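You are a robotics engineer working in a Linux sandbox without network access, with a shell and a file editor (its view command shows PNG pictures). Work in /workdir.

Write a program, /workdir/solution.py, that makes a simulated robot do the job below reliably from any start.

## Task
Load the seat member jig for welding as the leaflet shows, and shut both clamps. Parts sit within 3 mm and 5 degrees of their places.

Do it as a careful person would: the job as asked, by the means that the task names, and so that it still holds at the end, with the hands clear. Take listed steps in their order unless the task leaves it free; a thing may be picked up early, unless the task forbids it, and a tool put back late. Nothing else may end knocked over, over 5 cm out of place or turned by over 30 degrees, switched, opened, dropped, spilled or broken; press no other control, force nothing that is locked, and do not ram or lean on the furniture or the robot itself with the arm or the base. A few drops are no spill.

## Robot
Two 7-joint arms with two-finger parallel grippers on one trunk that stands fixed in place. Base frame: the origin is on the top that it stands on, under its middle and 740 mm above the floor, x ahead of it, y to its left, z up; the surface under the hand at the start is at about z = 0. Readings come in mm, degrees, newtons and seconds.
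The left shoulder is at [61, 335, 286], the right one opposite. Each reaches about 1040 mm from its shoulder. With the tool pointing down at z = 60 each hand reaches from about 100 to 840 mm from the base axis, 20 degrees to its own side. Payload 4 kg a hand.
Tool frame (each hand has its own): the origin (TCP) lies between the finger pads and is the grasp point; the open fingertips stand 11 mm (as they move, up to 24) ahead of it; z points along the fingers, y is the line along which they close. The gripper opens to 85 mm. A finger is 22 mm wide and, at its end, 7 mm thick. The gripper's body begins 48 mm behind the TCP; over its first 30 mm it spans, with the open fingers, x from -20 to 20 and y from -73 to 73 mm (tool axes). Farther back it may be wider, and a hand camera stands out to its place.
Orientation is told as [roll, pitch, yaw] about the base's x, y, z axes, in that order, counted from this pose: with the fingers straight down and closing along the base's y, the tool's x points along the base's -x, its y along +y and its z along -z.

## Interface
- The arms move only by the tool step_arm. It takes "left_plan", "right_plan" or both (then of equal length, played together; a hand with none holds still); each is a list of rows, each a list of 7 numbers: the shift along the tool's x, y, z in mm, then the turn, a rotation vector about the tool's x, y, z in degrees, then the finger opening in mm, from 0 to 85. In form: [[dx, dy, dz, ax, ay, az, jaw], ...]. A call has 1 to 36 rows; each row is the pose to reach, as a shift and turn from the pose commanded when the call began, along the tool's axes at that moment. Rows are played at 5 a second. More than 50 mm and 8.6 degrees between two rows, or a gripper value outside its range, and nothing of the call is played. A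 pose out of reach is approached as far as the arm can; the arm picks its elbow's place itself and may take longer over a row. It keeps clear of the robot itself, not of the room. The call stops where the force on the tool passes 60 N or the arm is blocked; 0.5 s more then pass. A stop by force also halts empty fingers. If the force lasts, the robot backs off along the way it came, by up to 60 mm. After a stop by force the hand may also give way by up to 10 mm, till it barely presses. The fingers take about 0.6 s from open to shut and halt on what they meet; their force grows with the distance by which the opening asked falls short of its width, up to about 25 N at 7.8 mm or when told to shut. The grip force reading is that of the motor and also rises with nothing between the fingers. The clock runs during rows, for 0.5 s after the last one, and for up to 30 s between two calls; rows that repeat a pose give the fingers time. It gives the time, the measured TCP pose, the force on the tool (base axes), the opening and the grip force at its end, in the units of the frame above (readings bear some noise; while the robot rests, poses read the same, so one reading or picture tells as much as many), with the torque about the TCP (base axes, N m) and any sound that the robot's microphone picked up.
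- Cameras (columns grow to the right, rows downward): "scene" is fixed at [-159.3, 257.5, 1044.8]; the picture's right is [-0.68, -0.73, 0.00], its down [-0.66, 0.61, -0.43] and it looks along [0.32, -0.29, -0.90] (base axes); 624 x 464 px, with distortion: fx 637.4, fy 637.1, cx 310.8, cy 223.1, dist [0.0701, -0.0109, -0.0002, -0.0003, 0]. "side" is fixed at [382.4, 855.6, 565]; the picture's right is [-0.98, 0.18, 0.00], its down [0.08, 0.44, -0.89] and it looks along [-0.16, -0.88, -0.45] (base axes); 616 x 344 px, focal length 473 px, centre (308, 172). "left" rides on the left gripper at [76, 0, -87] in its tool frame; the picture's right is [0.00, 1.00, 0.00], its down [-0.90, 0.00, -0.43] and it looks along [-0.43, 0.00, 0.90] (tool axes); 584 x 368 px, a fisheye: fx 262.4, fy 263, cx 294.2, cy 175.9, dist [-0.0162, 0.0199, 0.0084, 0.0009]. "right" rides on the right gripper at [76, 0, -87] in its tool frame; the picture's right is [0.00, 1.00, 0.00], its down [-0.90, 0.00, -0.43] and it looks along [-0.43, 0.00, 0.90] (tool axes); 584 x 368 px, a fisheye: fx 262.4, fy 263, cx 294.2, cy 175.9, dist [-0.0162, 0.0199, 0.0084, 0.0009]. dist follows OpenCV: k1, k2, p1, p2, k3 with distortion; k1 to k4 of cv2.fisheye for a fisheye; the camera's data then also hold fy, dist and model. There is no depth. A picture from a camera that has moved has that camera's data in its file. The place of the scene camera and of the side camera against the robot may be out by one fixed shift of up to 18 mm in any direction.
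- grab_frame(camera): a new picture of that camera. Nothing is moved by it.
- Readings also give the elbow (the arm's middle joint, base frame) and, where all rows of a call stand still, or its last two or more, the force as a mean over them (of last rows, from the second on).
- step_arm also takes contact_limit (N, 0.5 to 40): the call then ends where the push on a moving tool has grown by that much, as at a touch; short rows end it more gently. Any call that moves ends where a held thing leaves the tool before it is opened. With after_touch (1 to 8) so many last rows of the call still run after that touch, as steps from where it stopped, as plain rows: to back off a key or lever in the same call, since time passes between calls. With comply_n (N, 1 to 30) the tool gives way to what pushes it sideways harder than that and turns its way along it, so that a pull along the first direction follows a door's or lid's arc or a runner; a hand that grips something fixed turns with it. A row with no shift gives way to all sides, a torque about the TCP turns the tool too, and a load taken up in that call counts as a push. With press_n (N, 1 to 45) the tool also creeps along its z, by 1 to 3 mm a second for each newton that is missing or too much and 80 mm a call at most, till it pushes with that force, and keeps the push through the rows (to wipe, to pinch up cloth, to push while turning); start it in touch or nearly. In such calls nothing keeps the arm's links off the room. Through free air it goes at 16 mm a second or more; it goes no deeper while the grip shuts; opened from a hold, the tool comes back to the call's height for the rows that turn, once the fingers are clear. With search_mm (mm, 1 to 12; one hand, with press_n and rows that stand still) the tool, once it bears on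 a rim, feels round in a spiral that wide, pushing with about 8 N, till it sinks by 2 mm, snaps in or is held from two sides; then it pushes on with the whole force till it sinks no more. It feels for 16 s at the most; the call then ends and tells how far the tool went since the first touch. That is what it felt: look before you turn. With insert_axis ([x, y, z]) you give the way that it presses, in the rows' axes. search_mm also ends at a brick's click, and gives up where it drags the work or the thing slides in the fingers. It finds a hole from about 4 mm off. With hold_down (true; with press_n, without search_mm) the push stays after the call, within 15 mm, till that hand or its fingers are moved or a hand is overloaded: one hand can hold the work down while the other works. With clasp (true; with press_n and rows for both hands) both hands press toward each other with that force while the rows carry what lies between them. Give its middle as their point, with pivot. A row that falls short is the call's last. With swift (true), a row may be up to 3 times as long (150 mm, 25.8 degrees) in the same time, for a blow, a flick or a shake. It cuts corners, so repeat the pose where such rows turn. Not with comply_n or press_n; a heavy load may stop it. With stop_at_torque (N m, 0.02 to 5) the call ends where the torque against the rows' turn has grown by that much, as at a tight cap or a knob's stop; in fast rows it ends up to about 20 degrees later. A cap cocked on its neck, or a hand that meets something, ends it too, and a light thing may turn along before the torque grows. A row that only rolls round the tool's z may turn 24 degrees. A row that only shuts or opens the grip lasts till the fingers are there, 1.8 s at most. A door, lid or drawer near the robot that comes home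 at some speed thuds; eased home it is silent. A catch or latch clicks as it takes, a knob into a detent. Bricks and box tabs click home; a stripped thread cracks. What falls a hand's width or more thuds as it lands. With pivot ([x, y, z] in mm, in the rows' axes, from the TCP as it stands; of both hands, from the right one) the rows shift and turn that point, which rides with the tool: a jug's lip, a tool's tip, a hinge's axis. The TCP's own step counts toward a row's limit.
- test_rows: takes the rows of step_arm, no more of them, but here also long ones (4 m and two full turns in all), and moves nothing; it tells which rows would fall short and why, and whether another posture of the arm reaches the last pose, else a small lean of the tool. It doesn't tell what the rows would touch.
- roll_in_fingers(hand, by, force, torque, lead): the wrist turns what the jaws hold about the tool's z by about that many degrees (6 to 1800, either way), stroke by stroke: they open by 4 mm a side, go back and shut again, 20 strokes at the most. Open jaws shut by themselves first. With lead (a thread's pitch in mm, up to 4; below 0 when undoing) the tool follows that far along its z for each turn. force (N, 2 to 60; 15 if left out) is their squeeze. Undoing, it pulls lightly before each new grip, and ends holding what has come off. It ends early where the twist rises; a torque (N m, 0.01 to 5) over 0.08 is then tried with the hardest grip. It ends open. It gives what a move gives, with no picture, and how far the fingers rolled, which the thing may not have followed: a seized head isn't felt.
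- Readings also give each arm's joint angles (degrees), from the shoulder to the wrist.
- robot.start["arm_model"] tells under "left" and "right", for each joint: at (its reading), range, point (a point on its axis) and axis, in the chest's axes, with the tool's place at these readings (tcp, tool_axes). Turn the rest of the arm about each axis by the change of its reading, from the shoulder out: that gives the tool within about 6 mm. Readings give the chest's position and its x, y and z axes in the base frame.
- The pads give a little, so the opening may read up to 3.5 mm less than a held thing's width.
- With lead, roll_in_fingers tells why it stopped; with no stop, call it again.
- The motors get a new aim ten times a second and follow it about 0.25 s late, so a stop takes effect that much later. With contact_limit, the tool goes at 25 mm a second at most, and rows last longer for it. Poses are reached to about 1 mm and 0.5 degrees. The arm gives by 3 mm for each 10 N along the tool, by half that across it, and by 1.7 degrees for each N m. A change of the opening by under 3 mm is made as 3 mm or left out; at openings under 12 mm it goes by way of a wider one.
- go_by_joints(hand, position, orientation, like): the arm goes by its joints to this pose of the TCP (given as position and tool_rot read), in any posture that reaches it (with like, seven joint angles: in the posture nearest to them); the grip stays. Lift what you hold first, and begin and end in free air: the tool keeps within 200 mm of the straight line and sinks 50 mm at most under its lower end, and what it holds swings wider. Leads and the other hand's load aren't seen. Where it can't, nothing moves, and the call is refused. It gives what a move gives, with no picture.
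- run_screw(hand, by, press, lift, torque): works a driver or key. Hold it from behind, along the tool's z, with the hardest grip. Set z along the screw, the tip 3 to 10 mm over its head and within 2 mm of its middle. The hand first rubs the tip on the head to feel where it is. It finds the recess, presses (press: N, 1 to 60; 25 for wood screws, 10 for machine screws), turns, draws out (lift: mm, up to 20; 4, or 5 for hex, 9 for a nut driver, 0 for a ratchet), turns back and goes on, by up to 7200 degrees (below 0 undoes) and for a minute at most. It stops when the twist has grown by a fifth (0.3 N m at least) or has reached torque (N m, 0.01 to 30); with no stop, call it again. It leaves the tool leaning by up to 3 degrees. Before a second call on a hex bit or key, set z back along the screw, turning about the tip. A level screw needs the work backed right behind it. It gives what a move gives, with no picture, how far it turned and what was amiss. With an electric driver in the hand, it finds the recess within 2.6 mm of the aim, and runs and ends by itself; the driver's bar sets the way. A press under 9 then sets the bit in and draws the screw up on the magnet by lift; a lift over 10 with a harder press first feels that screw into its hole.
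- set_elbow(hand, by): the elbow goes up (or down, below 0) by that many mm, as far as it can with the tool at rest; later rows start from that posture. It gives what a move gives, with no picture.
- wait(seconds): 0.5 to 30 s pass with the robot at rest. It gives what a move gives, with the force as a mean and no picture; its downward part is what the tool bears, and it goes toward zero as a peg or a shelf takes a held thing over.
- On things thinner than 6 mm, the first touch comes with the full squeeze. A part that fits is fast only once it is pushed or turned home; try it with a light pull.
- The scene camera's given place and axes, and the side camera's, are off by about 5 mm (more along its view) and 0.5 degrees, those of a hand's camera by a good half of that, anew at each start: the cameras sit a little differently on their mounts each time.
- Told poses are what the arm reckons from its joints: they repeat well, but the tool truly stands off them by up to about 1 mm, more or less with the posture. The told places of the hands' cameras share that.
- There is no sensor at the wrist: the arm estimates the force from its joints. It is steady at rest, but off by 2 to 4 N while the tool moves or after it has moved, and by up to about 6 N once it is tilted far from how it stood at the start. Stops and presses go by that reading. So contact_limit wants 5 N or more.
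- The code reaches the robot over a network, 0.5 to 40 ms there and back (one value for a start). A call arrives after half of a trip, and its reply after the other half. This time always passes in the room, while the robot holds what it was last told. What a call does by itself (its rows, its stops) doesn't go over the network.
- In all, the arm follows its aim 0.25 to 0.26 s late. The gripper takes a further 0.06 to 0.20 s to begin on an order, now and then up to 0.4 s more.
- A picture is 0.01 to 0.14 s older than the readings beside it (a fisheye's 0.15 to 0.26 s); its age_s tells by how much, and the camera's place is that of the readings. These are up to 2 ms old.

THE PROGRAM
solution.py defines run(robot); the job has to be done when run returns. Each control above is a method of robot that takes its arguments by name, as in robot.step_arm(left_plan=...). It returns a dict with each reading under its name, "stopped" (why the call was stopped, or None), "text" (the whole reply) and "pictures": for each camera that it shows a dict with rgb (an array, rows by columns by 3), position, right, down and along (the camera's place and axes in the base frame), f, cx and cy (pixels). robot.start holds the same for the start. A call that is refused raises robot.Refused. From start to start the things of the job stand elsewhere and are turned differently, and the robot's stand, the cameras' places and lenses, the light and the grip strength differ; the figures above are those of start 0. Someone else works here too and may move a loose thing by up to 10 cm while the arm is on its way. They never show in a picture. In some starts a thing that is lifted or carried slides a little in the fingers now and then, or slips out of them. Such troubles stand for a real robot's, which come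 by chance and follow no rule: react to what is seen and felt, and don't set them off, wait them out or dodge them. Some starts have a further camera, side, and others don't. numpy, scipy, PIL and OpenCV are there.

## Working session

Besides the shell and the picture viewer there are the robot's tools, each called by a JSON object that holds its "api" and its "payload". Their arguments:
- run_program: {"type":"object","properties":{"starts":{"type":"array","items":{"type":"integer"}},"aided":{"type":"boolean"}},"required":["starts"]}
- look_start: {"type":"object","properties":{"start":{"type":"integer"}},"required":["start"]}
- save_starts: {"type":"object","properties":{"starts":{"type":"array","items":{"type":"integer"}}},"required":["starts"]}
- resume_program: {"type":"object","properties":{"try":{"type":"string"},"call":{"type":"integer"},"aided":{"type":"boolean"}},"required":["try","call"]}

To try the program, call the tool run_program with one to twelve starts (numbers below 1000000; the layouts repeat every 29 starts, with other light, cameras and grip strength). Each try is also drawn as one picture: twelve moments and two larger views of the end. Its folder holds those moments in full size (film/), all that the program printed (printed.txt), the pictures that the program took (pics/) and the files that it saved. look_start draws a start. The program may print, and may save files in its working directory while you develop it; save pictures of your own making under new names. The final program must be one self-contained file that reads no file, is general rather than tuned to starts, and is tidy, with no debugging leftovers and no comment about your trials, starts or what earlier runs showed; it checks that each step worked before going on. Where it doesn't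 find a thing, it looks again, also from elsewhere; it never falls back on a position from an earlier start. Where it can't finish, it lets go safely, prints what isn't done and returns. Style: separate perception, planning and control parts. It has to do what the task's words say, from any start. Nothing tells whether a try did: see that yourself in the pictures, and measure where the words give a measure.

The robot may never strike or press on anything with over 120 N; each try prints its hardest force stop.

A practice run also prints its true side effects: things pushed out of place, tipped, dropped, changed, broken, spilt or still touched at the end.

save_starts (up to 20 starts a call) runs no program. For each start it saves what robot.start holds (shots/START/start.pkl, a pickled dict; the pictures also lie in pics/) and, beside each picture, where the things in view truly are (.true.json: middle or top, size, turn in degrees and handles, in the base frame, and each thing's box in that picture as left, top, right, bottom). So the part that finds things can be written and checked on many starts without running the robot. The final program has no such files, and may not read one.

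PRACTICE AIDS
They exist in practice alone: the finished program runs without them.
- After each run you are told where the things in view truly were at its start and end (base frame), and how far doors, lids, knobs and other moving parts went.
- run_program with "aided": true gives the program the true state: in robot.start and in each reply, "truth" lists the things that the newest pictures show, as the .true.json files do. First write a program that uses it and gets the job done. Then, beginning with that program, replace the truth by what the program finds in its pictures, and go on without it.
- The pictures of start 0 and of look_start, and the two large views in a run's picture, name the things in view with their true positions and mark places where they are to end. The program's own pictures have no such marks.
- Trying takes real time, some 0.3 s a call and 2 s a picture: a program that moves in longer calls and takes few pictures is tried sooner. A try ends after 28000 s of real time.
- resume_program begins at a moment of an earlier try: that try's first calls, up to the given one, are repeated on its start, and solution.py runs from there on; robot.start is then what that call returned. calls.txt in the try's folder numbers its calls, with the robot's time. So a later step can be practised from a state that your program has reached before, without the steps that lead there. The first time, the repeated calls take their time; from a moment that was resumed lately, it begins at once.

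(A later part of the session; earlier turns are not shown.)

```bash
cd /workdir; cat dev/e_job.py
```

```text
# =============================================================================
# The job
# =============================================================================

# Places in the jig's frame that are looked at, to see the table all round it.
SURVEY = ((-270, 20), (-270, -180), (0, -200), (220, -180), (220, 10))
SAFE_HEIGHT = 340.0
TOUCH = 12.0
LET_FALL = 10.0
LEVER_SHUT = 4.0


class Job:
    def __init__(self, robot):
        self.body = Body(robot)
        self.start_pictures = robot.start["pictures"]
        self.scene = Scene()
        self.arm = self.body.arms[HANDS[0]]
        self.parked, self.calibrated = set(), set()
        self.failed_picks = []
        self.trouble_spot = None

    # ----- getting about

    def go(self, tool):
        """Take a clear route to a pose; tells whether the hand got there."""
        arm = self.arm
        opening = arm.opening if arm.load is None else arm.load.width
        ways = routes(arm.reach, self.scene.space(), arm.stance, arm.reach.stance(tool), opening, arm.load)
        for route in itertools.islice(ways, 3):
            if arm.would_reach(route):
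                return arm.travel(route)
        return False

    def use(self, hand):
        """Get the other arm out of the way, and work with this one from now on."""
        for other in set(HANDS) - self.parked - {hand}:
            self.arm = self.body.arms[other]
            if self.go(self.arm.reach.parked()):
                self.parked.add(other)
        self.parked.discard(hand)
        self.arm = self.body.arms[hand]
        return self.arm

    def nearest_hand(self, point):
        return min(HANDS, key=lambda hand: np.linalg.norm((self.body.arms[hand].reach.shoulder - point)[:2]))

    # ----- looking

    def look(self):
        self.arm.settle()
        return self.body.view(self.arm.hand)

    def look_at(self, point, distance, facing=None, avoid=()):
        """Bring the hand's camera to where it sees a point; None if it can't get there."""
        tools = viewpoints(self.arm.reach, self.scene.space(), point, distance, self.arm.stance, facing, avoid)
        for tool in itertools.islice(tools, 12):
            if self.go(tool):
                self.arm.raise_elbow()
                return self.look()
        return None

    def look_round(self, point, distance, count, views=(), facing=None):
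        """These views, and so many more of a point from other sides."""
        views = list(views)
        wanted = len(views) + count
        for hand in sorted(HANDS, key=lambda hand: hand != self.arm.hand):
            while len(views) < wanted:
                self.use(hand)
                self.calibrate()
                view = self.look_at(point, distance, facing, [view.eye for view in views])
                if view is None:
                    break
                views.append(view)
        return views

    def calibrate(self):
        """Show the jig to the hand's camera from three sides, to learn how the camera sits."""
        arm = self.arm
        if arm.hand in self.calibrated:
            return []
        self.calibrated.add(arm.hand)
        tools = calibration_ring(arm.reach, self.scene.jig, arm.stance)
        views = [self.look() for tool in tools if self.go(tool)]
        self.scene.refine_jig(views, (8, 5, 4, 3, 2, 2))
        return views

    def find_jig(self):
        """Spot the jig in the first pictures, or else from other places, and measure it from above."""
        views = [self.body.view(camera, self.start_pictures[camera]) for camera in ("scene", *HANDS)]
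        for arm in self.body.arms.values():
            if arm.aim[2, 3] < SAFE_HEIGHT:
                arm.line_to(shifted(arm.aim, (SAFE_HEIGHT - arm.aim[2, 3]) * UP))
        for hand, azimuth in itertools.product(HANDS, (0, -35, 35, 0)):
            rough = spot_jig(views)
            if rough is not None:
                self.use(self.nearest_hand(rough[:3, 3]))
                view = self.look_at(rough[:3, 3], 410, heading(rough[:3, 1]), [view.eye for view in views[3:]])
                if view is not None:
                    views.append(view)
                    if self.scene.find_jig(view):
                        return [view for view in views if view.camera in HANDS]
            if self.go(self.use(hand).reach.lookout(azimuth)):
                views += [self.look(), self.body.view("scene")]
        raise Setback("the jig wasn't found")

    def survey(self, views=()):
        """These views and more of the table all round the jig; they also show where the room is free."""
        views = list(views)
        points = [transform(self.scene.jig, (*place, 0)) for place in SURVEY]
        for hand in HANDS:
            mine = [point for point in points if self.nearest_hand(point) == hand]
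            if mine:
                self.use(hand)
                found = list(filter(None, (self.look_at(point, 410, heading(self.scene.jig[:3, 1])) for point in mine)))
                if hand not in self.calibrated:
                    self.scene.refine_jig(found, (8, 6, 4, 3, 2, 2))
                for view in found:
                    self.scene.room.carve(view)
                views += found + self.calibrate()
        for view in views:
            self.scene.room.carve(view)
        return views

    def sightings(self, kind):
        """Look round the last trouble, at the whole table and along the jig; gives each time the views and finds."""
        scene, spots = self.scene, [transform(self.scene.jig, (x, -20, 0)) for x in (-50, 50, -150, 150)]
        if self.trouble_spot is not None:
            spot = self.trouble_spot * (1, 1, 0)
            views = self.look_round(spot, 300, 2)
            yield views, scene.on_table(views, kind, spot, 220)
            views = self.look_round(spot + 25 * UP, 210, 3, views)
            yield views, find_fallen(views, kind, spot, 70, scene.known())
        views = self.survey()
        yield views, scene.on_table(views, kind, scene.table_middle, TABLE_SPREAD)
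        for spot in spots:
            views = self.look_round(spot + 25 * UP, 220, 4)
            yield views, find_fallen(views, kind, spot, 70, scene.known())

    def search(self, kind):
        """Find the lacking parts of a kind; a find counts once closer looks bear it out."""
        scene = self.scene
        for views, finds in self.sightings(kind):
            for seat in scene.open_seats(kind):
                scene.note_seat(seat, views)
            for find in finds:
                if scene.lacking(kind) > 0:
                    earlier = best_views(views, find.middle, scene.known(), 2)
                    closer = self.look_round(find.middle, 180 + kind.shape.radius / 2, 3, earlier)[len(earlier):]
                    scene.confirm_find(find, earlier, closer)
            if scene.lacking(kind) <= 0:
                return

    # ----- moving parts

    def approach(self, part, goals, entry, skews):
        """Bring a hand over a part, ready to take it to one of the goals; returns its transfer, or None."""
        space, plans = self.scene.space(part), []
        for arm in self.body.arms.values():
            options = transfers(arm.reach, space, part, goals, entry, arm.wound, skews)
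            first = next(options, None)
            if first:
                extra = 2 * (arm.hand in self.parked) + 4 * (arm.hand not in self.calibrated)
                plans.append((first[0] + extra, arm.hand, itertools.chain([first], options)))
        for _, hand, options in sorted(plans):
            arm = self.use(hand)
            self.calibrate()
            tried, barred = [], list(self.failed_picks)
            fresh = (transfer for _, transfer in options if not any(map(transfer.resembles, tried))
                     and not any(is_alike(transfer.pick, pick) for pick in barred))
            for transfer in itertools.islice(fresh, 12):
                tried.append(transfer)
                hover, above = arm.reach.stance(transfer.hover), arm.reach.stance(transfer.above)
                pick, lifted = (np.r_[tool[:3, 3], hover[3:]] for tool in (transfer.pick, transfer.lifted))
                coming = next(routes(arm.reach, self.scene.space(), arm.stance, hover, transfer.gap), None)
                if coming is None or not arm.would_reach(np.vstack([coming, pick])):
                    barred.append(transfer.pick)
                    continue
                carrying = next(routes(arm.reach, space, lifted, above, transfer.load.width, transfer.load), None)
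                place = np.r_[transfer.place[:3, 3], above[3:]]
                if carrying is not None and arm.would_reach(np.vstack([coming, pick, carrying, place])):
                    arm.opening = transfer.gap
                    self.failed_picks.append(transfer.pick)
                    if arm.travel(coming):
                        return transfer
        return None

    def take(self, part, transfer):
        """From above a part: check that it is still there, grip it and lift it."""
        arm, load, known = self.arm, transfer.load, self.scene.known(part)
        frame = confirm_part(self.look(), part, known)
        self.scene.loose.remove(part)
        self.trouble_spot = part.middle
        if frame is None:
            raise Setback(f"the {part.kind.name} is no longer where it was")
        change = frame @ inverse(part.frame)
        arm.line_to(change @ transfer.hover, 10)
        gripped = not arm.line_to(change @ transfer.pick, 5, contact_limit=10)
        if gripped:
            arm.set_jaws(0)
            is_square = arm.spans(load.width, load.width)
            frame = fit_gripped(self.look(), part.kind, change @ transfer.pick @ load.held, known, is_square)
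            gripped = frame is not None and arm.spans(load.width, load.width + 20 * (transfer.skew != 0))
        if not gripped:
            arm.set_jaws(transfer.gap)
            arm.line_to(change @ transfer.hover, 10)
            raise Setback(f"the fingers didn't get hold of the {part.kind.name}")
        arm.load = replace(load, held=inverse(arm.tool) @ frame, width=load.width if is_square else arm.width)
        if arm.line_to(shifted(arm.aim, 5 * UP), 4) or arm.line_to(change @ transfer.lifted, 12):
            raise Setback(f"lifting the {part.kind.name} was stopped")
        self.failed_picks.pop()

    def check_load(self):
        """See how the part sits in the fingers now; returns its pose."""
        arm, load = self.arm, self.arm.load
        held = fit_held(self.look(), load.kind, load.held, self.scene.known())
        if not arm.is_holding:
            raise Setback(f"the {load.kind.name} has left the fingers")
        arm.load = replace(load, held=held)
        return arm.tool @ held

    def lower(self, goal, entry):
        """Lower the held part on to its goal, easing it past a rim that it meets; tells whether it is there."""
        arm = self.arm
        over_goal = lambda height: shifted(goal, height * UP) @ inverse(arm.load.held)
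        height = lambda: (arm.tool @ arm.load.held - goal)[2, 3]
        if not arm.line_to(over_goal(entry + 5), 5, contact_limit=TOUCH):
            arm.line_to(over_goal(-1.5), 3, contact_limit=TOUCH)
        if not entry:
            return height() < LET_FALL + 3
        if height() > 3 and not is_placed(self.check_load(), goal):
            arm.rub(goal)
            arm.line_to(shifted(arm.aim, -(height() + 1.5) * UP), 3, contact_limit=TOUCH)
        return is_placed(self.check_load(), goal)

    def deliver(self, goal, entry):
        """Carry the held part to a goal, which it enters from entry mm above, and let go."""
        arm, kind = self.arm, self.arm.load.kind
        height = entry + arm.load.margin + 2
        if not self.go(shifted(goal, height * UP) @ inverse(arm.load.held)):
            raise Setback(f"there is no way for the {kind.name}")
        for _ in range(3):
            self.check_load()
            if placing_clearance(self.scene.space(), arm.load, goal if entry else shifted(goal, LET_FALL * UP), entry) < -3:
                raise Setback(f"the {kind.name} has shifted too far in the fingers")
            if self.lower(goal, entry):
                arm.set_jaws(release_opening(arm.load))
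                arm.load, self.trouble_spot = None, goal[:3, 3]
                arm.line_to(withdrawn(arm.aim, entry), 10)
                return
            arm.line_to(shifted(arm.aim, (height - (arm.tool @ arm.load.held - goal)[2, 3]) * UP), 8)
        raise Setback(f"the {kind.name} doesn't go down to its place")

    def set_down(self):
        """Put the held part on a free patch of the table; just above it, where the fingers would touch first."""
        arm, space = self.arm, self.scene.space()
        frame, load = self.check_load(), arm.load
        spots = free_spots(space, [arm.reach], self.scene.jig, load.kind, frame[:3, 3])[:4]
        for lie, gap, spot in itertools.product(load.kind.lies, (3.0, LET_FALL), spots):
            goals = [shifted(goal, gap * UP) for goal in parking_goals(load.kind, lie, spot)]
            options = sorted(placings(arm.reach, space, load, goals, 0),
                             key=lambda option: option[0] + abs(option[1] - arm.wound) / 100)
            for _, _, goal in options[:2]:
                if self.go(shifted(goal, (load.margin + 2) * UP) @ inverse(load.held)):
                    return self.deliver(shifted(goal, -gap * UP), 0)
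        raise Setback(f"there is no room to put the {load.kind.name} down")

    def move(self, part, goals, entry, skews=SQUARE):
        """Take a part to one of the goals; tells whether a hand could."""
        transfer = self.approach(part, goals, entry, skews)
        if transfer is not None:
            self.take(part, transfer)
            self.deliver(transfer.goal, entry)
        return transfer is not None

    def rearrange(self, part):
        """Move a part to where it lies better for its way to the jig; tells whether that could be done."""
        reaches = [arm.reach for arm in self.body.arms.values()]
        spots = free_spots(self.scene.space(part), reaches, self.scene.jig, part.kind, part.middle)[:3]
        return any(self.move(part, parking_goals(part.kind, lie, spot), 0, ASKEW)
                   for lie in better_lies(part.kind, part.frame) for spot in spots)

    def recover(self):
        """After a setback: put down what is still held, and get the hand clear."""
        arm = self.arm
        if arm.is_holding:
            self.set_down()
        elif arm.load is not None:
            self.trouble_spot = transform(arm.tool @ arm.load.held, arm.load.kind.shape.middle)
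            arm.load = None
            risen = shifted(arm.aim, 40 * UP)
            if self.scene.space().hand_clearance(between(arm.aim, risen), arm.opening) > 0:
                arm.line_to(risen, 15)

    # ----- the leaflet's steps

    def load(self, seat):
        """Bring a part to its seat, and see that it sits there."""
        scene = self.scene
        for _ in range(8):
            try:
                self.recover()
                for kind in KINDS:
                    if scene.lacking(kind) > 0:
                        self.search(kind)
                if seat in scene.seated:
                    return
                parts = [part for part in scene.loose if part.kind is seat.kind]
                if any(self.move(part, seat.kind.twins(scene.jig @ seat.place), seat.entry) for part in parts):
                    if scene.note_seat(seat, [self.look()]):
                        return
                elif not any(map(self.rearrange, parts + scene.neighbours(parts))):
                    break
            except Setback as setback:
                print(setback)
        raise Setback(f"{seat.name} couldn't be loaded")

    def square_up(self, seat):
        """Turn a part on its pin till it stands square, by shutting the fingers on it and turning them."""
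        frame, goal = self.scene.seated.pop(seat), self.scene.jig @ seat.place
        part = Sighting(seat.kind, frame, 1.0)
        self.scene.loose.append(part)
        transfer = self.approach(part, [goal], seat.entry, SQUARE)
        self.scene.loose.remove(part)
        self.scene.seated[seat] = frame
        if transfer is not None:
            arm = self.arm
            if not arm.line_to(transfer.pick, 5, contact_limit=10):
                arm.set_jaws(0)
                arm.line_to(transfer.place, 3)
                arm.set_jaws(release_opening(transfer.load))
            arm.line_to(withdrawn(arm.aim, seat.entry), 10)
            self.scene.note_seat(seat, [self.look()])

    def inspect(self):
        """Look at the loaded parts once more, and square up a nut that has turned since."""
        scene = self.scene
        nuts = transform(scene.jig, ((PIN_X[1] + PIN_X[2]) / 2, 0, CHANNEL_FLOOR))
        views = self.look_round(nuts, 170, 2, facing=heading(scene.jig[:3, 1]))
        for seat in SEATS:
            scene.note_seat(seat, views)
            for _ in range(2):
                if seat.kind is NUT and separation(scene.seated[seat], scene.jig @ seat.place)[1] > 3:
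                    self.square_up(seat)

    def swing(self, clamp):
        """Grip a clamp's handle and swing it till it clicks shut."""
        start, plans = self.scene.clamps[clamp], []
        for arm in self.body.arms.values():
            options = strokes(arm.reach, self.scene.space(clamp), self.scene.mount(clamp), start)
            first = next(options, None)
            if first:
                plans.append((first[0] + 2 * (arm.hand in self.parked), arm.hand, itertools.chain([first], options)))
        for _, hand, options in sorted(plans):
            arm = self.use(hand)
            self.calibrate()
            arm.opening = HANDLE_GAP
            for _, stroke in itertools.islice(options, 6):
                if self.go(stroke.backed_off(start)) and arm.would_reach(stroke.path(arm.reach, start, 0)):
                    return self.pull(clamp, stroke)
        raise Setback(f"no hand reaches the {clamp} clamp")

    def pull(self, clamp, stroke):
        arm, angle = self.arm, stroke.start
        if not arm.line_to(stroke.tool(angle), 5, contact_limit=10):
            arm.set_jaws(0)
            for goal in (goal for goal in (35, 25, 18, 12, 6, 0, -5) if goal < stroke.start):
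                stopped = arm.follow(stroke.path(arm.reach, angle, goal), 5, contact_limit=40)
                angle = goal
                if stopped not in (None, FELL_SHORT) or self.body.heard("click"):
                    break
            arm.set_jaws(HANDLE_GAP)
        self.scene.clamps[clamp] = max(angle, LEVER_SHUT)
        arm.line_to(shifted(arm.aim, -HOVER * arm.aim[:3, 2]), 10)

    def check_clamp(self, clamp):
        """Look at a clamp's lever; tells whether it is shut."""
        mount = self.scene.mount(clamp)
        views = self.look_round(mount[:3, 3] + 20 * UP, 220, 1, facing=heading(mount[:3, 1]))
        if views:
            self.scene.clamps[clamp] = lever_angle(views, mount, self.scene.known(clamp))
        return bool(views) and self.scene.clamps[clamp] < LEVER_SHUT

    def shut(self, clamp):
        for _ in range(4):
            try:
                self.swing(clamp)
                if self.check_clamp(clamp):
                    return
            except Setback as setback:
                print(setback)
        raise Setback(f"the {clamp} clamp couldn't be shut")

    def do(self):
        self.scene.find_laid_out(self.survey(self.find_jig()))
        for seat in SEATS:
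            self.load(seat)
        self.inspect()
        for clamp in CLAMP_SIDES:
            self.shut(clamp)

    def let_go(self):
        """Leave nothing in the hand: a part that finds no better place is lowered where it is."""
        arm = self.arm
        try:
            self.recover()
        except Setback as setback:
            print(setback)
            if arm.is_holding:
                arm.line_to(shifted(arm.aim, -arm.aim[2, 3] * UP), 5, contact_limit=8)
                arm.set_jaws(release_opening(arm.load))
                arm.line_to(shifted(arm.aim, 80 * UP), 10)

    def undone(self):
        return ([f"loading {seat.name}" for seat in SEATS if seat not in self.scene.seated]
                + [f"shutting the {clamp} clamp" for clamp, angle in self.scene.clamps.items() if angle >= LEVER_SHUT])


def run(robot):
    job = Job(robot)
    try:
        job.do()
    except Setback as setback:
        print(setback)
        job.let_go()
    print("Not done: " + ", ".join(job.undone()) if job.undone() else "The jig is loaded and both clamps are shut.")
```

```bash
cd /workdir; cat dev/a_models.py
```

```text
"""Load the seat member jig as its leaflet shows, and shut both clamps.

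The leaflet's steps: the channel over the four pins, a weld nut on each white
pin, the angle bracket on the pin by the red clamp with its upright toward the
middle, the bridge bracket on the pin by the yellow clamp, both clamps shut.

The file has five parts: shapes, perception, planning, control and the job.
Lengths are in mm and angles in degrees; a pose is a 4 x 4 matrix.
"""
import heapq
import itertools
from dataclasses import dataclass, replace
from functools import lru_cache

import cv2
import numpy as np
from scipy import ndimage
from scipy.sparse import csgraph
from scipy.spatial.transform import Rotation

HANDS = ("left", "right")


# =============================================================================
# Shapes: poses, and models of the jig, the parts and the gripper
# =============================================================================

UP = np.array([0.0, 0.0, 1.0])
FINGERS_DOWN = np.diag([-1.0, 1.0, -1.0, 1.0])


def pose(position=(0, 0, 0), rpy=(0, 0, 0)):
    result = np.eye(4)
    result[:3, :3] = Rotation.from_euler("xyz", rpy, degrees=True).as_matrix()
    result[:3, 3] = position
    return result


def tool_pose(position, rpy):
    """The pose of a tool whose orientation is given as the robot tells it."""
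    return pose(position, rpy) @ FINGERS_DOWN


def tool_rpy(tool):
    return Rotation.from_matrix((tool @ FINGERS_DOWN)[:3, :3]).as_euler("xyz", degrees=True)


def twist(values):
    """A pose from a shift and a rotation vector."""
    result = np.eye(4)
    result[:3, :3] = Rotation.from_rotvec(values[3:], degrees=True).as_matrix()
    result[:3, 3] = values[:3]
    return result


def twist_of(frame):
    return np.r_[frame[:3, 3], Rotation.from_matrix(frame[:3, :3]).as_rotvec(degrees=True)]


def inverse(frame):
    result = np.eye(4)
    result[:3, :3] = frame[:3, :3].T
    result[:3, 3] = -frame[:3, :3].T @ frame[:3, 3]
    return result


def shifted(frame, shift):
    result = frame.copy()
    result[:3, 3] += shift
    return result


def transform(frame, points):
    return np.asarray(points, float) @ frame[:3, :3].T + frame[:3, 3]


def separation(first, second):
    """The distance and the angle between two poses."""
    step = twist_of(inverse(first) @ second)
    return np.linalg.norm(step[:3]), np.linalg.norm(step[3:])


def unit(vectors):
    return vectors / (np.linalg.norm(vectors, axis=-1, keepdims=True) + 1e-9)


def wrap(angle):
    return (angle + 180) % 360 - 180


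def heading(vector):
    return np.degrees(np.arctan2(vector[1], vector[0]))


def direction(angle):
    return np.array([np.cos(np.radians(angle)), np.sin(np.radians(angle)), 0.0])


class Solid:
    """A convex body between two parallel polygons with equally many corners."""

    def __init__(self, corners):
        self.corners = corners = np.asarray(corners, float)
        n = len(corners) // 2
        faces = [(i, (i + 1) % n, i + n) for i in range(n)]
        faces += [(k, k + n // 3, k + 2 * n // 3) for k in (0, n)]
        a, b, c = corners[np.array(faces).T]
        normals = unit(np.cross(b - a, c - a))
        self.normals = normals * np.sign(np.sum((a - corners.mean(0)) * normals, 1))[:, None]
        self.offsets = np.sum(self.normals * a, 1)
        self.edges = [edge for i in range(n) for edge in (
            (i, (i + 1) % n, i, n), (i + n, (i + 1) % n + n, i, n + 1), (i, i + n, i, (i - 1) % n))]
        self.low, self.high = corners.min(0), corners.max(0)

    def moved(self, frame):
        return Solid(transform(frame, self.corners))

    def distance(self, points):
        """A lower bound of the distance to the body; below 0 inside it."""
        return (points @ self.normals.T - self.offsets).max(1)

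    def ray_entry(self, eye, points):
        """How far toward each point a ray from the eye enters the body, as a fraction."""
        rate = (points - eye) @ self.normals.T
        crossing = (self.offsets - self.normals @ eye) / np.where(rate == 0, 1e-9, rate)
        entry = np.where(rate < 0, crossing, -np.inf).max(1)
        leave = np.where(rate < 0, np.inf, crossing).min(1)
        return np.where((entry < leave) & (leave > 0), entry, np.inf)

    def edge_points(self, spacing):
        return np.vstack([np.linspace(a, b, int(np.linalg.norm(b - a) / spacing) + 2)
                          for a, b in (self.corners[list(edge[:2])] for edge in self.edges)])


def prism(polygon, axis, start, end):
    polygon = np.asarray(polygon, float)
    return Solid(np.vstack([np.insert(polygon, axis, level, 1) for level in (start, end)]))


def rectangle(x0, x1, y0, y1):
    return np.array([(x0, y0), (x1, y0), (x1, y1), (x0, y1)], float)


def box(x0, x1, y0, y1, z0, z1):
    return prism(rectangle(x0, x1, y0, y1), 2, z0, z1)


def circle(x, radius, corners=16):
    angles = (np.arange(corners) + 0.5) * 2 * np.pi / corners
    return np.c_[x + radius * np.cos(angles), radius * np.sin(angles)]


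def at_height(polygon, z):
    return np.insert(polygon, 2, z, 1)


class Shape:
    """Solids, and the rims of holes or labels on their faces, sampled along their edges.

    To an eye within creases_within of it, the edges between two visible faces count as outline too.
    """

    def __init__(self, solids, rims=(), spacing=3.0, creases_within=0.0):
        self.solids, self.creases_within = solids, creases_within
        edges = [(*solid.corners[[a, b]], *solid.normals[[f, g]], False)
                 for solid in solids for a, b, f, g in solid.edges]
        for rim, normal in rims:
            edges += [(a, b, normal, normal, True) for a, b in zip(rim, np.roll(rim, -1, 0))]
        samples = []
        for a, b, first, second, is_rim in edges:
            count = max(1, int(np.linalg.norm(b - a) / spacing))
            samples += [np.r_[a + (b - a) * (k + 0.5) / count, unit(b - a), first, second, is_rim]
                        for k in range(count)]
        samples = np.array(samples)
        self.points, self.tangents, self.first_face, self.second_face = np.split(samples[:, :12], 4, 1)
        self.is_rim = samples[:, 12] > 0
        self.corners = np.vstack([solid.corners for solid in solids])
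        self.starts = np.cumsum([len(solid.corners) for solid in solids])[:-1]
        self.low, self.high = self.corners.min(0), self.corners.max(0)
        self.middle, self.radius = (self.low + self.high) / 2, np.linalg.norm(self.high - self.low) / 2
        across = 0.3 * (self.first_face - self.second_face)
        self.is_crease = np.minimum(self.distance(self.points + across), self.distance(self.points - across)) > 0

    def ray_entry(self, eye, points):
        return np.min([solid.ray_entry(eye, points) for solid in self.solids], 0)

    def distance(self, points, within=25.0):
        """The distance from each point to the shape, where that is small."""
        result = np.full(len(points), within)
        close = np.flatnonzero(np.all((points > self.low - within) & (points < self.high + within), 1))
        for solid in self.solids:
            near = close[np.all((points[close] > solid.low - within) & (points[close] < solid.high + within), 1)]
            if len(near):
                result[near] = np.minimum(result[near], solid.distance(points[near]))
        return result

    def outline(self, eye):
        """The samples that an eye sees as an outline or a rim."""
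        sight = eye - self.points
        first, second = np.sum(sight * self.first_face, 1) > 0, np.sum(sight * self.second_face, 1) > 0
        if np.linalg.norm(eye - self.middle) < self.creases_within:
            chosen = np.flatnonzero((first | second) & (self.is_crease | self.is_rim))
            beside = self.points[chosen] + 0.1 * (self.first_face[chosen] + self.second_face[chosen])
            return chosen[self.ray_entry(eye, beside) > 1]
        chosen = np.flatnonzero(np.where(self.is_rim, first, first != second))
        outward = unit(np.cross(self.tangents[chosen], sight[chosen]))
        faces = self.first_face[chosen] + self.second_face[chosen]
        outward *= np.sign(np.sum(outward * faces, 1))[:, None]
        beside = self.points[chosen] + np.where(self.is_rim[chosen, None], 0.1 * faces, 0.4 * outward)
        behind = np.where(self.is_rim[chosen], 0.0, 3.0) / np.linalg.norm(sight[chosen], axis=1)
        return chosen[self.ray_entry(eye, beside) > 1 + behind]


def holes(centres, radii, bottom, top):
    """Both rims of each hole through a level face."""
    return [(at_height(circle(x, radius), z), side * UP)
            for x, radius in zip(centres, radii) for z, side in ((bottom, -1), (top, 1))]


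# The jig's frame lies under its middle: x runs from the red clamp to the yellow one.
PLATE_TOP, REST_TOP, SHEET = 16.0, 36.0, 2.7
PIN_X = (-94.0, -36.0, 2.0, 72.0)
PIN_TOP = (63.0, 58.0, 58.0, 81.0)
PIN_TAPER = 8.0
PIVOT_X, PIVOT_Z = 172.0, 66.0
CLAMP_OPEN = 95.0
CLAMP_SIDES = {"red": -1, "yellow": 1}
HANDLE_START, HANDLE_END, HANDLE_RADIUS = 36.0, 94.0, 9.2
LABEL = rectangle(-75.3, 75.3, -60.3, -41.7)


def clamp_mount(side):
    """The frame of a clamp's pivot in the jig's frame; its x points away from the middle."""
    return pose((side * PIVOT_X, 0, PIVOT_Z), (0, 0, 0 if side > 0 else 180))


def build_jig():
    solids = [box(-204.7, 204.7, -64.8, 64.8, 0, PLATE_TOP)]
    solids += [box(x - 10.7, x + 10.7, -23.8, 23.8, PLATE_TOP - 1, REST_TOP) for x in (-116, -17, 110)]
    solids += [prism(circle(x, 9), 2, PLATE_TOP, 34) for x in (PIN_X[0], PIN_X[3])]
    for x, top in zip(PIN_X, PIN_TOP):
        solids.append(prism(circle(x, 5), 2, PLATE_TOP, top - PIN_TAPER))
        solids.append(Solid(np.vstack([at_height(circle(x, 5), top - PIN_TAPER), at_height(circle(x, 1.5), top)])))
    for side in CLAMP_SIDES.values():
        solids.append(box(side * 150.6, side * 195.7, -21.7, 21.7, PLATE_TOP, 38))
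        solids.append(prism([(-20, -28), (20, -28), (8, 8.5), (-8, 8.5)], 1, -9, 9).moved(clamp_mount(side)))
    return Shape(solids, [(at_height(LABEL, PLATE_TOP), UP)], spacing=4.0)


JIG = build_jig()

# A clamp's lever, shut, about its pivot: handle, stem, arm, pad and the pad's screw.
LEVER = Shape([prism(circle(0, HANDLE_RADIUS, 8), 2, HANDLE_START, HANDLE_END),
               box(-7, 7, -4, 4, 0, HANDLE_START), box(-64, 6, -5.6, 5.6, -6, 6),
               prism(circle(-56, 6.5, 8), 2, -25, -15), prism(circle(-56, 3, 8), 2, -15, 16)])


@dataclass(frozen=True)
class Grip:
    """Two opposite faces by which a part can be held: their axis, and the box between them."""
    axis: int
    low: tuple
    high: tuple
    penalty: float = 0.0

    @property
    def width(self):
        return self.high[self.axis] - self.low[self.axis]


@dataclass(frozen=True, eq=False)
class Kind:
    """A kind of part. It looks the same after a turn by period.

    lies lists how it can rest, and tumbles how it can be stood so that it tips over to upright.
    """
    name: str
    shape: Shape
    period: int
    grips: tuple
    lies: tuple
    tumbles: tuple = ()
    golden: bool = False

    def resting(self, lie, x, y, yaw, level=0.0):
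        """Its pose when it rests in this way with its middle over (x, y)."""
        turned = pose(rpy=(0, 0, yaw)) @ pose(rpy=lie)
        middle = transform(turned, self.shape.middle)
        return shifted(turned, (x - middle[0], y - middle[1], level - transform(turned, self.shape.corners)[:, 2].min()))

    def height(self, lie):
        """How high its middle is when it rests in this way."""
        return transform(self.resting(lie, 0, 0, 0), self.shape.middle)[2]

    def twins(self, frame):
        return [frame @ pose(rpy=(0, 0, turn)) for turn in range(0, 360, self.period)]


UPRIGHT = (0, 0, 0)
CLOSE_BY = 210.0

CHANNEL = Kind(
    "channel",
    Shape([box(-130.3, 130.3, -29, 29, 0, SHEET)]
          + [box(-130.3, 130.3, side * (29 - SHEET), side * 29, 0, 15.7) for side in (-1, 1)],
          holes(PIN_X, (5.4, 6.25, 6.25, 5.4), 0, SHEET), 3.0, CLOSE_BY),
    360, tuple(Grip(1, (x - 20, -29, 0), (x + 20, 29, 16), abs(x) / 8) for x in (0, -20, 20)),
    (UPRIGHT, (180, 0, 0), (90, 0, 0), (-90, 0, 0)))

NUT = Kind(
    "weld nut",
    Shape([box(-9.5, 9.5, -9.5, 9.5, 0, 9)], holes((0,), (5.4,), 0, 9), 1.5, np.inf),
    90, tuple(Grip(axis, (-9.5, -9.5, 0), (9.5, 9.5, 9)) for axis in range(3)),
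    (UPRIGHT, (90, 0, 0)))

ANGLE_HOLE = 4.1
ANGLE = Kind(
    "angle bracket",
    Shape([box(-29, 29, -25.4, 25.4, 0, SHEET),
           prism([(-25.4, 0), (25.4, 0), (25.4, 23.2), (11.6, 41.6), (-11.6, 41.6), (-25.4, 23.2)], 0, 29 - SHEET, 29)],
          holes((ANGLE_HOLE,), (5.5,), 0, SHEET), 2.0, CLOSE_BY),
    360, (Grip(0, (29 - SHEET, -20, 17), (29, 20, 42)), Grip(1, (8, -25.5, 0), (40, 25.5, 23), 4.0)),
    (UPRIGHT, (0, 90, 0), (90, 0, 0), (-90, 0, 0), (0, -144.5, 0)), ((0, -50, 0),))

BRIDGE = Kind(
    "bridge bracket",
    Shape([box(-23.9, 23.9, -25.5, 25.5, 22, 24.5)]
          + [box(side * 21.4, side * 23.9, -25.5, 25.5, 0, 24.5) for side in (-1, 1)]
          + [box(side * 21.4, side * 48.2, -25.5, 25.5, 0, 2.5) for side in (-1, 1)],
          holes((0,), (5.4,), 22, 24.5), 2.0, CLOSE_BY),
    180, (Grip(0, (-24, -25, 3), (24, 25, 25)), Grip(1, (-24, -25.5, 13), (24, 25.5, 25), 4.0)),
    (UPRIGHT, (180, 0, 0), (90, 0, 0)), ((0, 60, 0), (0, -60, 0)), golden=True)

KINDS = (CHANNEL, BRIDGE, ANGLE, NUT)
CHANNEL_FLOOR = REST_TOP + SHEET


@dataclass(frozen=True, eq=False)
class Seat:
    """A part's place in the jig's frame, and how far above it the part is clear of its pins."""
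    name: str
    kind: Kind
    place: np.ndarray
    entry: float


SEATS = (
    Seat("the channel", CHANNEL, pose((0, 0, REST_TOP)), PIN_TOP[3] - REST_TOP),
    Seat("the first weld nut", NUT, pose((PIN_X[1], 0, CHANNEL_FLOOR)), PIN_TOP[1] - CHANNEL_FLOOR),
    Seat("the second weld nut", NUT, pose((PIN_X[2], 0, CHANNEL_FLOOR)), PIN_TOP[2] - CHANNEL_FLOOR),
    Seat("the angle bracket", ANGLE, pose((PIN_X[0] - ANGLE_HOLE, 0, CHANNEL_FLOOR)), PIN_TOP[0] - CHANNEL_FLOOR),
    Seat("the bridge bracket", BRIDGE, pose((PIN_X[3], 0, CHANNEL_FLOOR)), PIN_TOP[3] - CHANNEL_FLOOR - 22))


# The robot's trunk: its foot, and the mast that leans back from it with the head on top.
TRUNK_FOOT = [prism(circle(0, 48), 2, 0, 60), box(-45, 40, -36, 36, 60, 90), box(-125, 72, -27, 27, 85, 120)]
TRUNK = Shape(TRUNK_FOOT + [Solid(np.vstack([at_height(circle(0, 24, 8), 115), at_height(circle(-160, 24, 8), 740)])),
                            box(-190, -40, -80, 80, 730, 880)], spacing=50.0)

JAW_OPEN = 85.0
HAND_EYE = (76.0, 0.0, -87.0)
PAD_HALF_WIDTH, PAD_LENGTH = 11.0, 37.5


def fingertip_reach(opening):
    """How far the fingertips stand ahead of the TCP; they swing forward as they shut."""
    return float(np.interp(opening, (0, 20, 32, 45, 60, 72, 85), (24.0, 24.2, 23.6, 22.1, 19.2, 15.7, 10.9)))


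@lru_cache(maxsize=None)
def gripper_solids(opening):
    """The gripper in the tool's frame, as pairs of a solid and the clearance that it should keep."""
    tip, inner = fingertip_reach(opening), opening / 2
    elbow_y, elbow_z = np.interp(opening, (0, 45, 85), (62, 67, 70)), np.interp(opening, (0, 45, 85), (-60, -73, -86))
    solids = [(box(-20, 20, -42, 42, -102, -48), 4.0), (box(-54, -30, -20, 20, -122, -81), 6.0),
              (box(62, 102, -18, 18, -118, -80), 6.0), (box(30, 84, -48, 48, -175, -145), 8.0),
              (prism(circle(0, 45, 8), 2, -310, -100), 8.0)]
    for side in (-1, 1):
        link = np.array([(inner + 2, tip - 39), (inner + 14, tip - 38), (inner + 31, tip - 44),
                         (elbow_y, elbow_z), (38, -95), (min(inner + 2, 15), -75)])
        solids += [(box(-11, 11, side * inner, side * (inner + 7.5), tip - PAD_LENGTH, tip), 1.0),
                   (box(-8, 8, side * (inner + 7), side * (inner + 12.5), tip - 39, tip - 9), 0.5),
                   (prism(link * (side, 1), 0, -18, 18), 3.0)]
    return solids


@lru_cache(maxsize=None)
def gripper_shape(opening):
    return Shape([solid for solid, _ in gripper_solids(opening)], spacing=50.0)
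```

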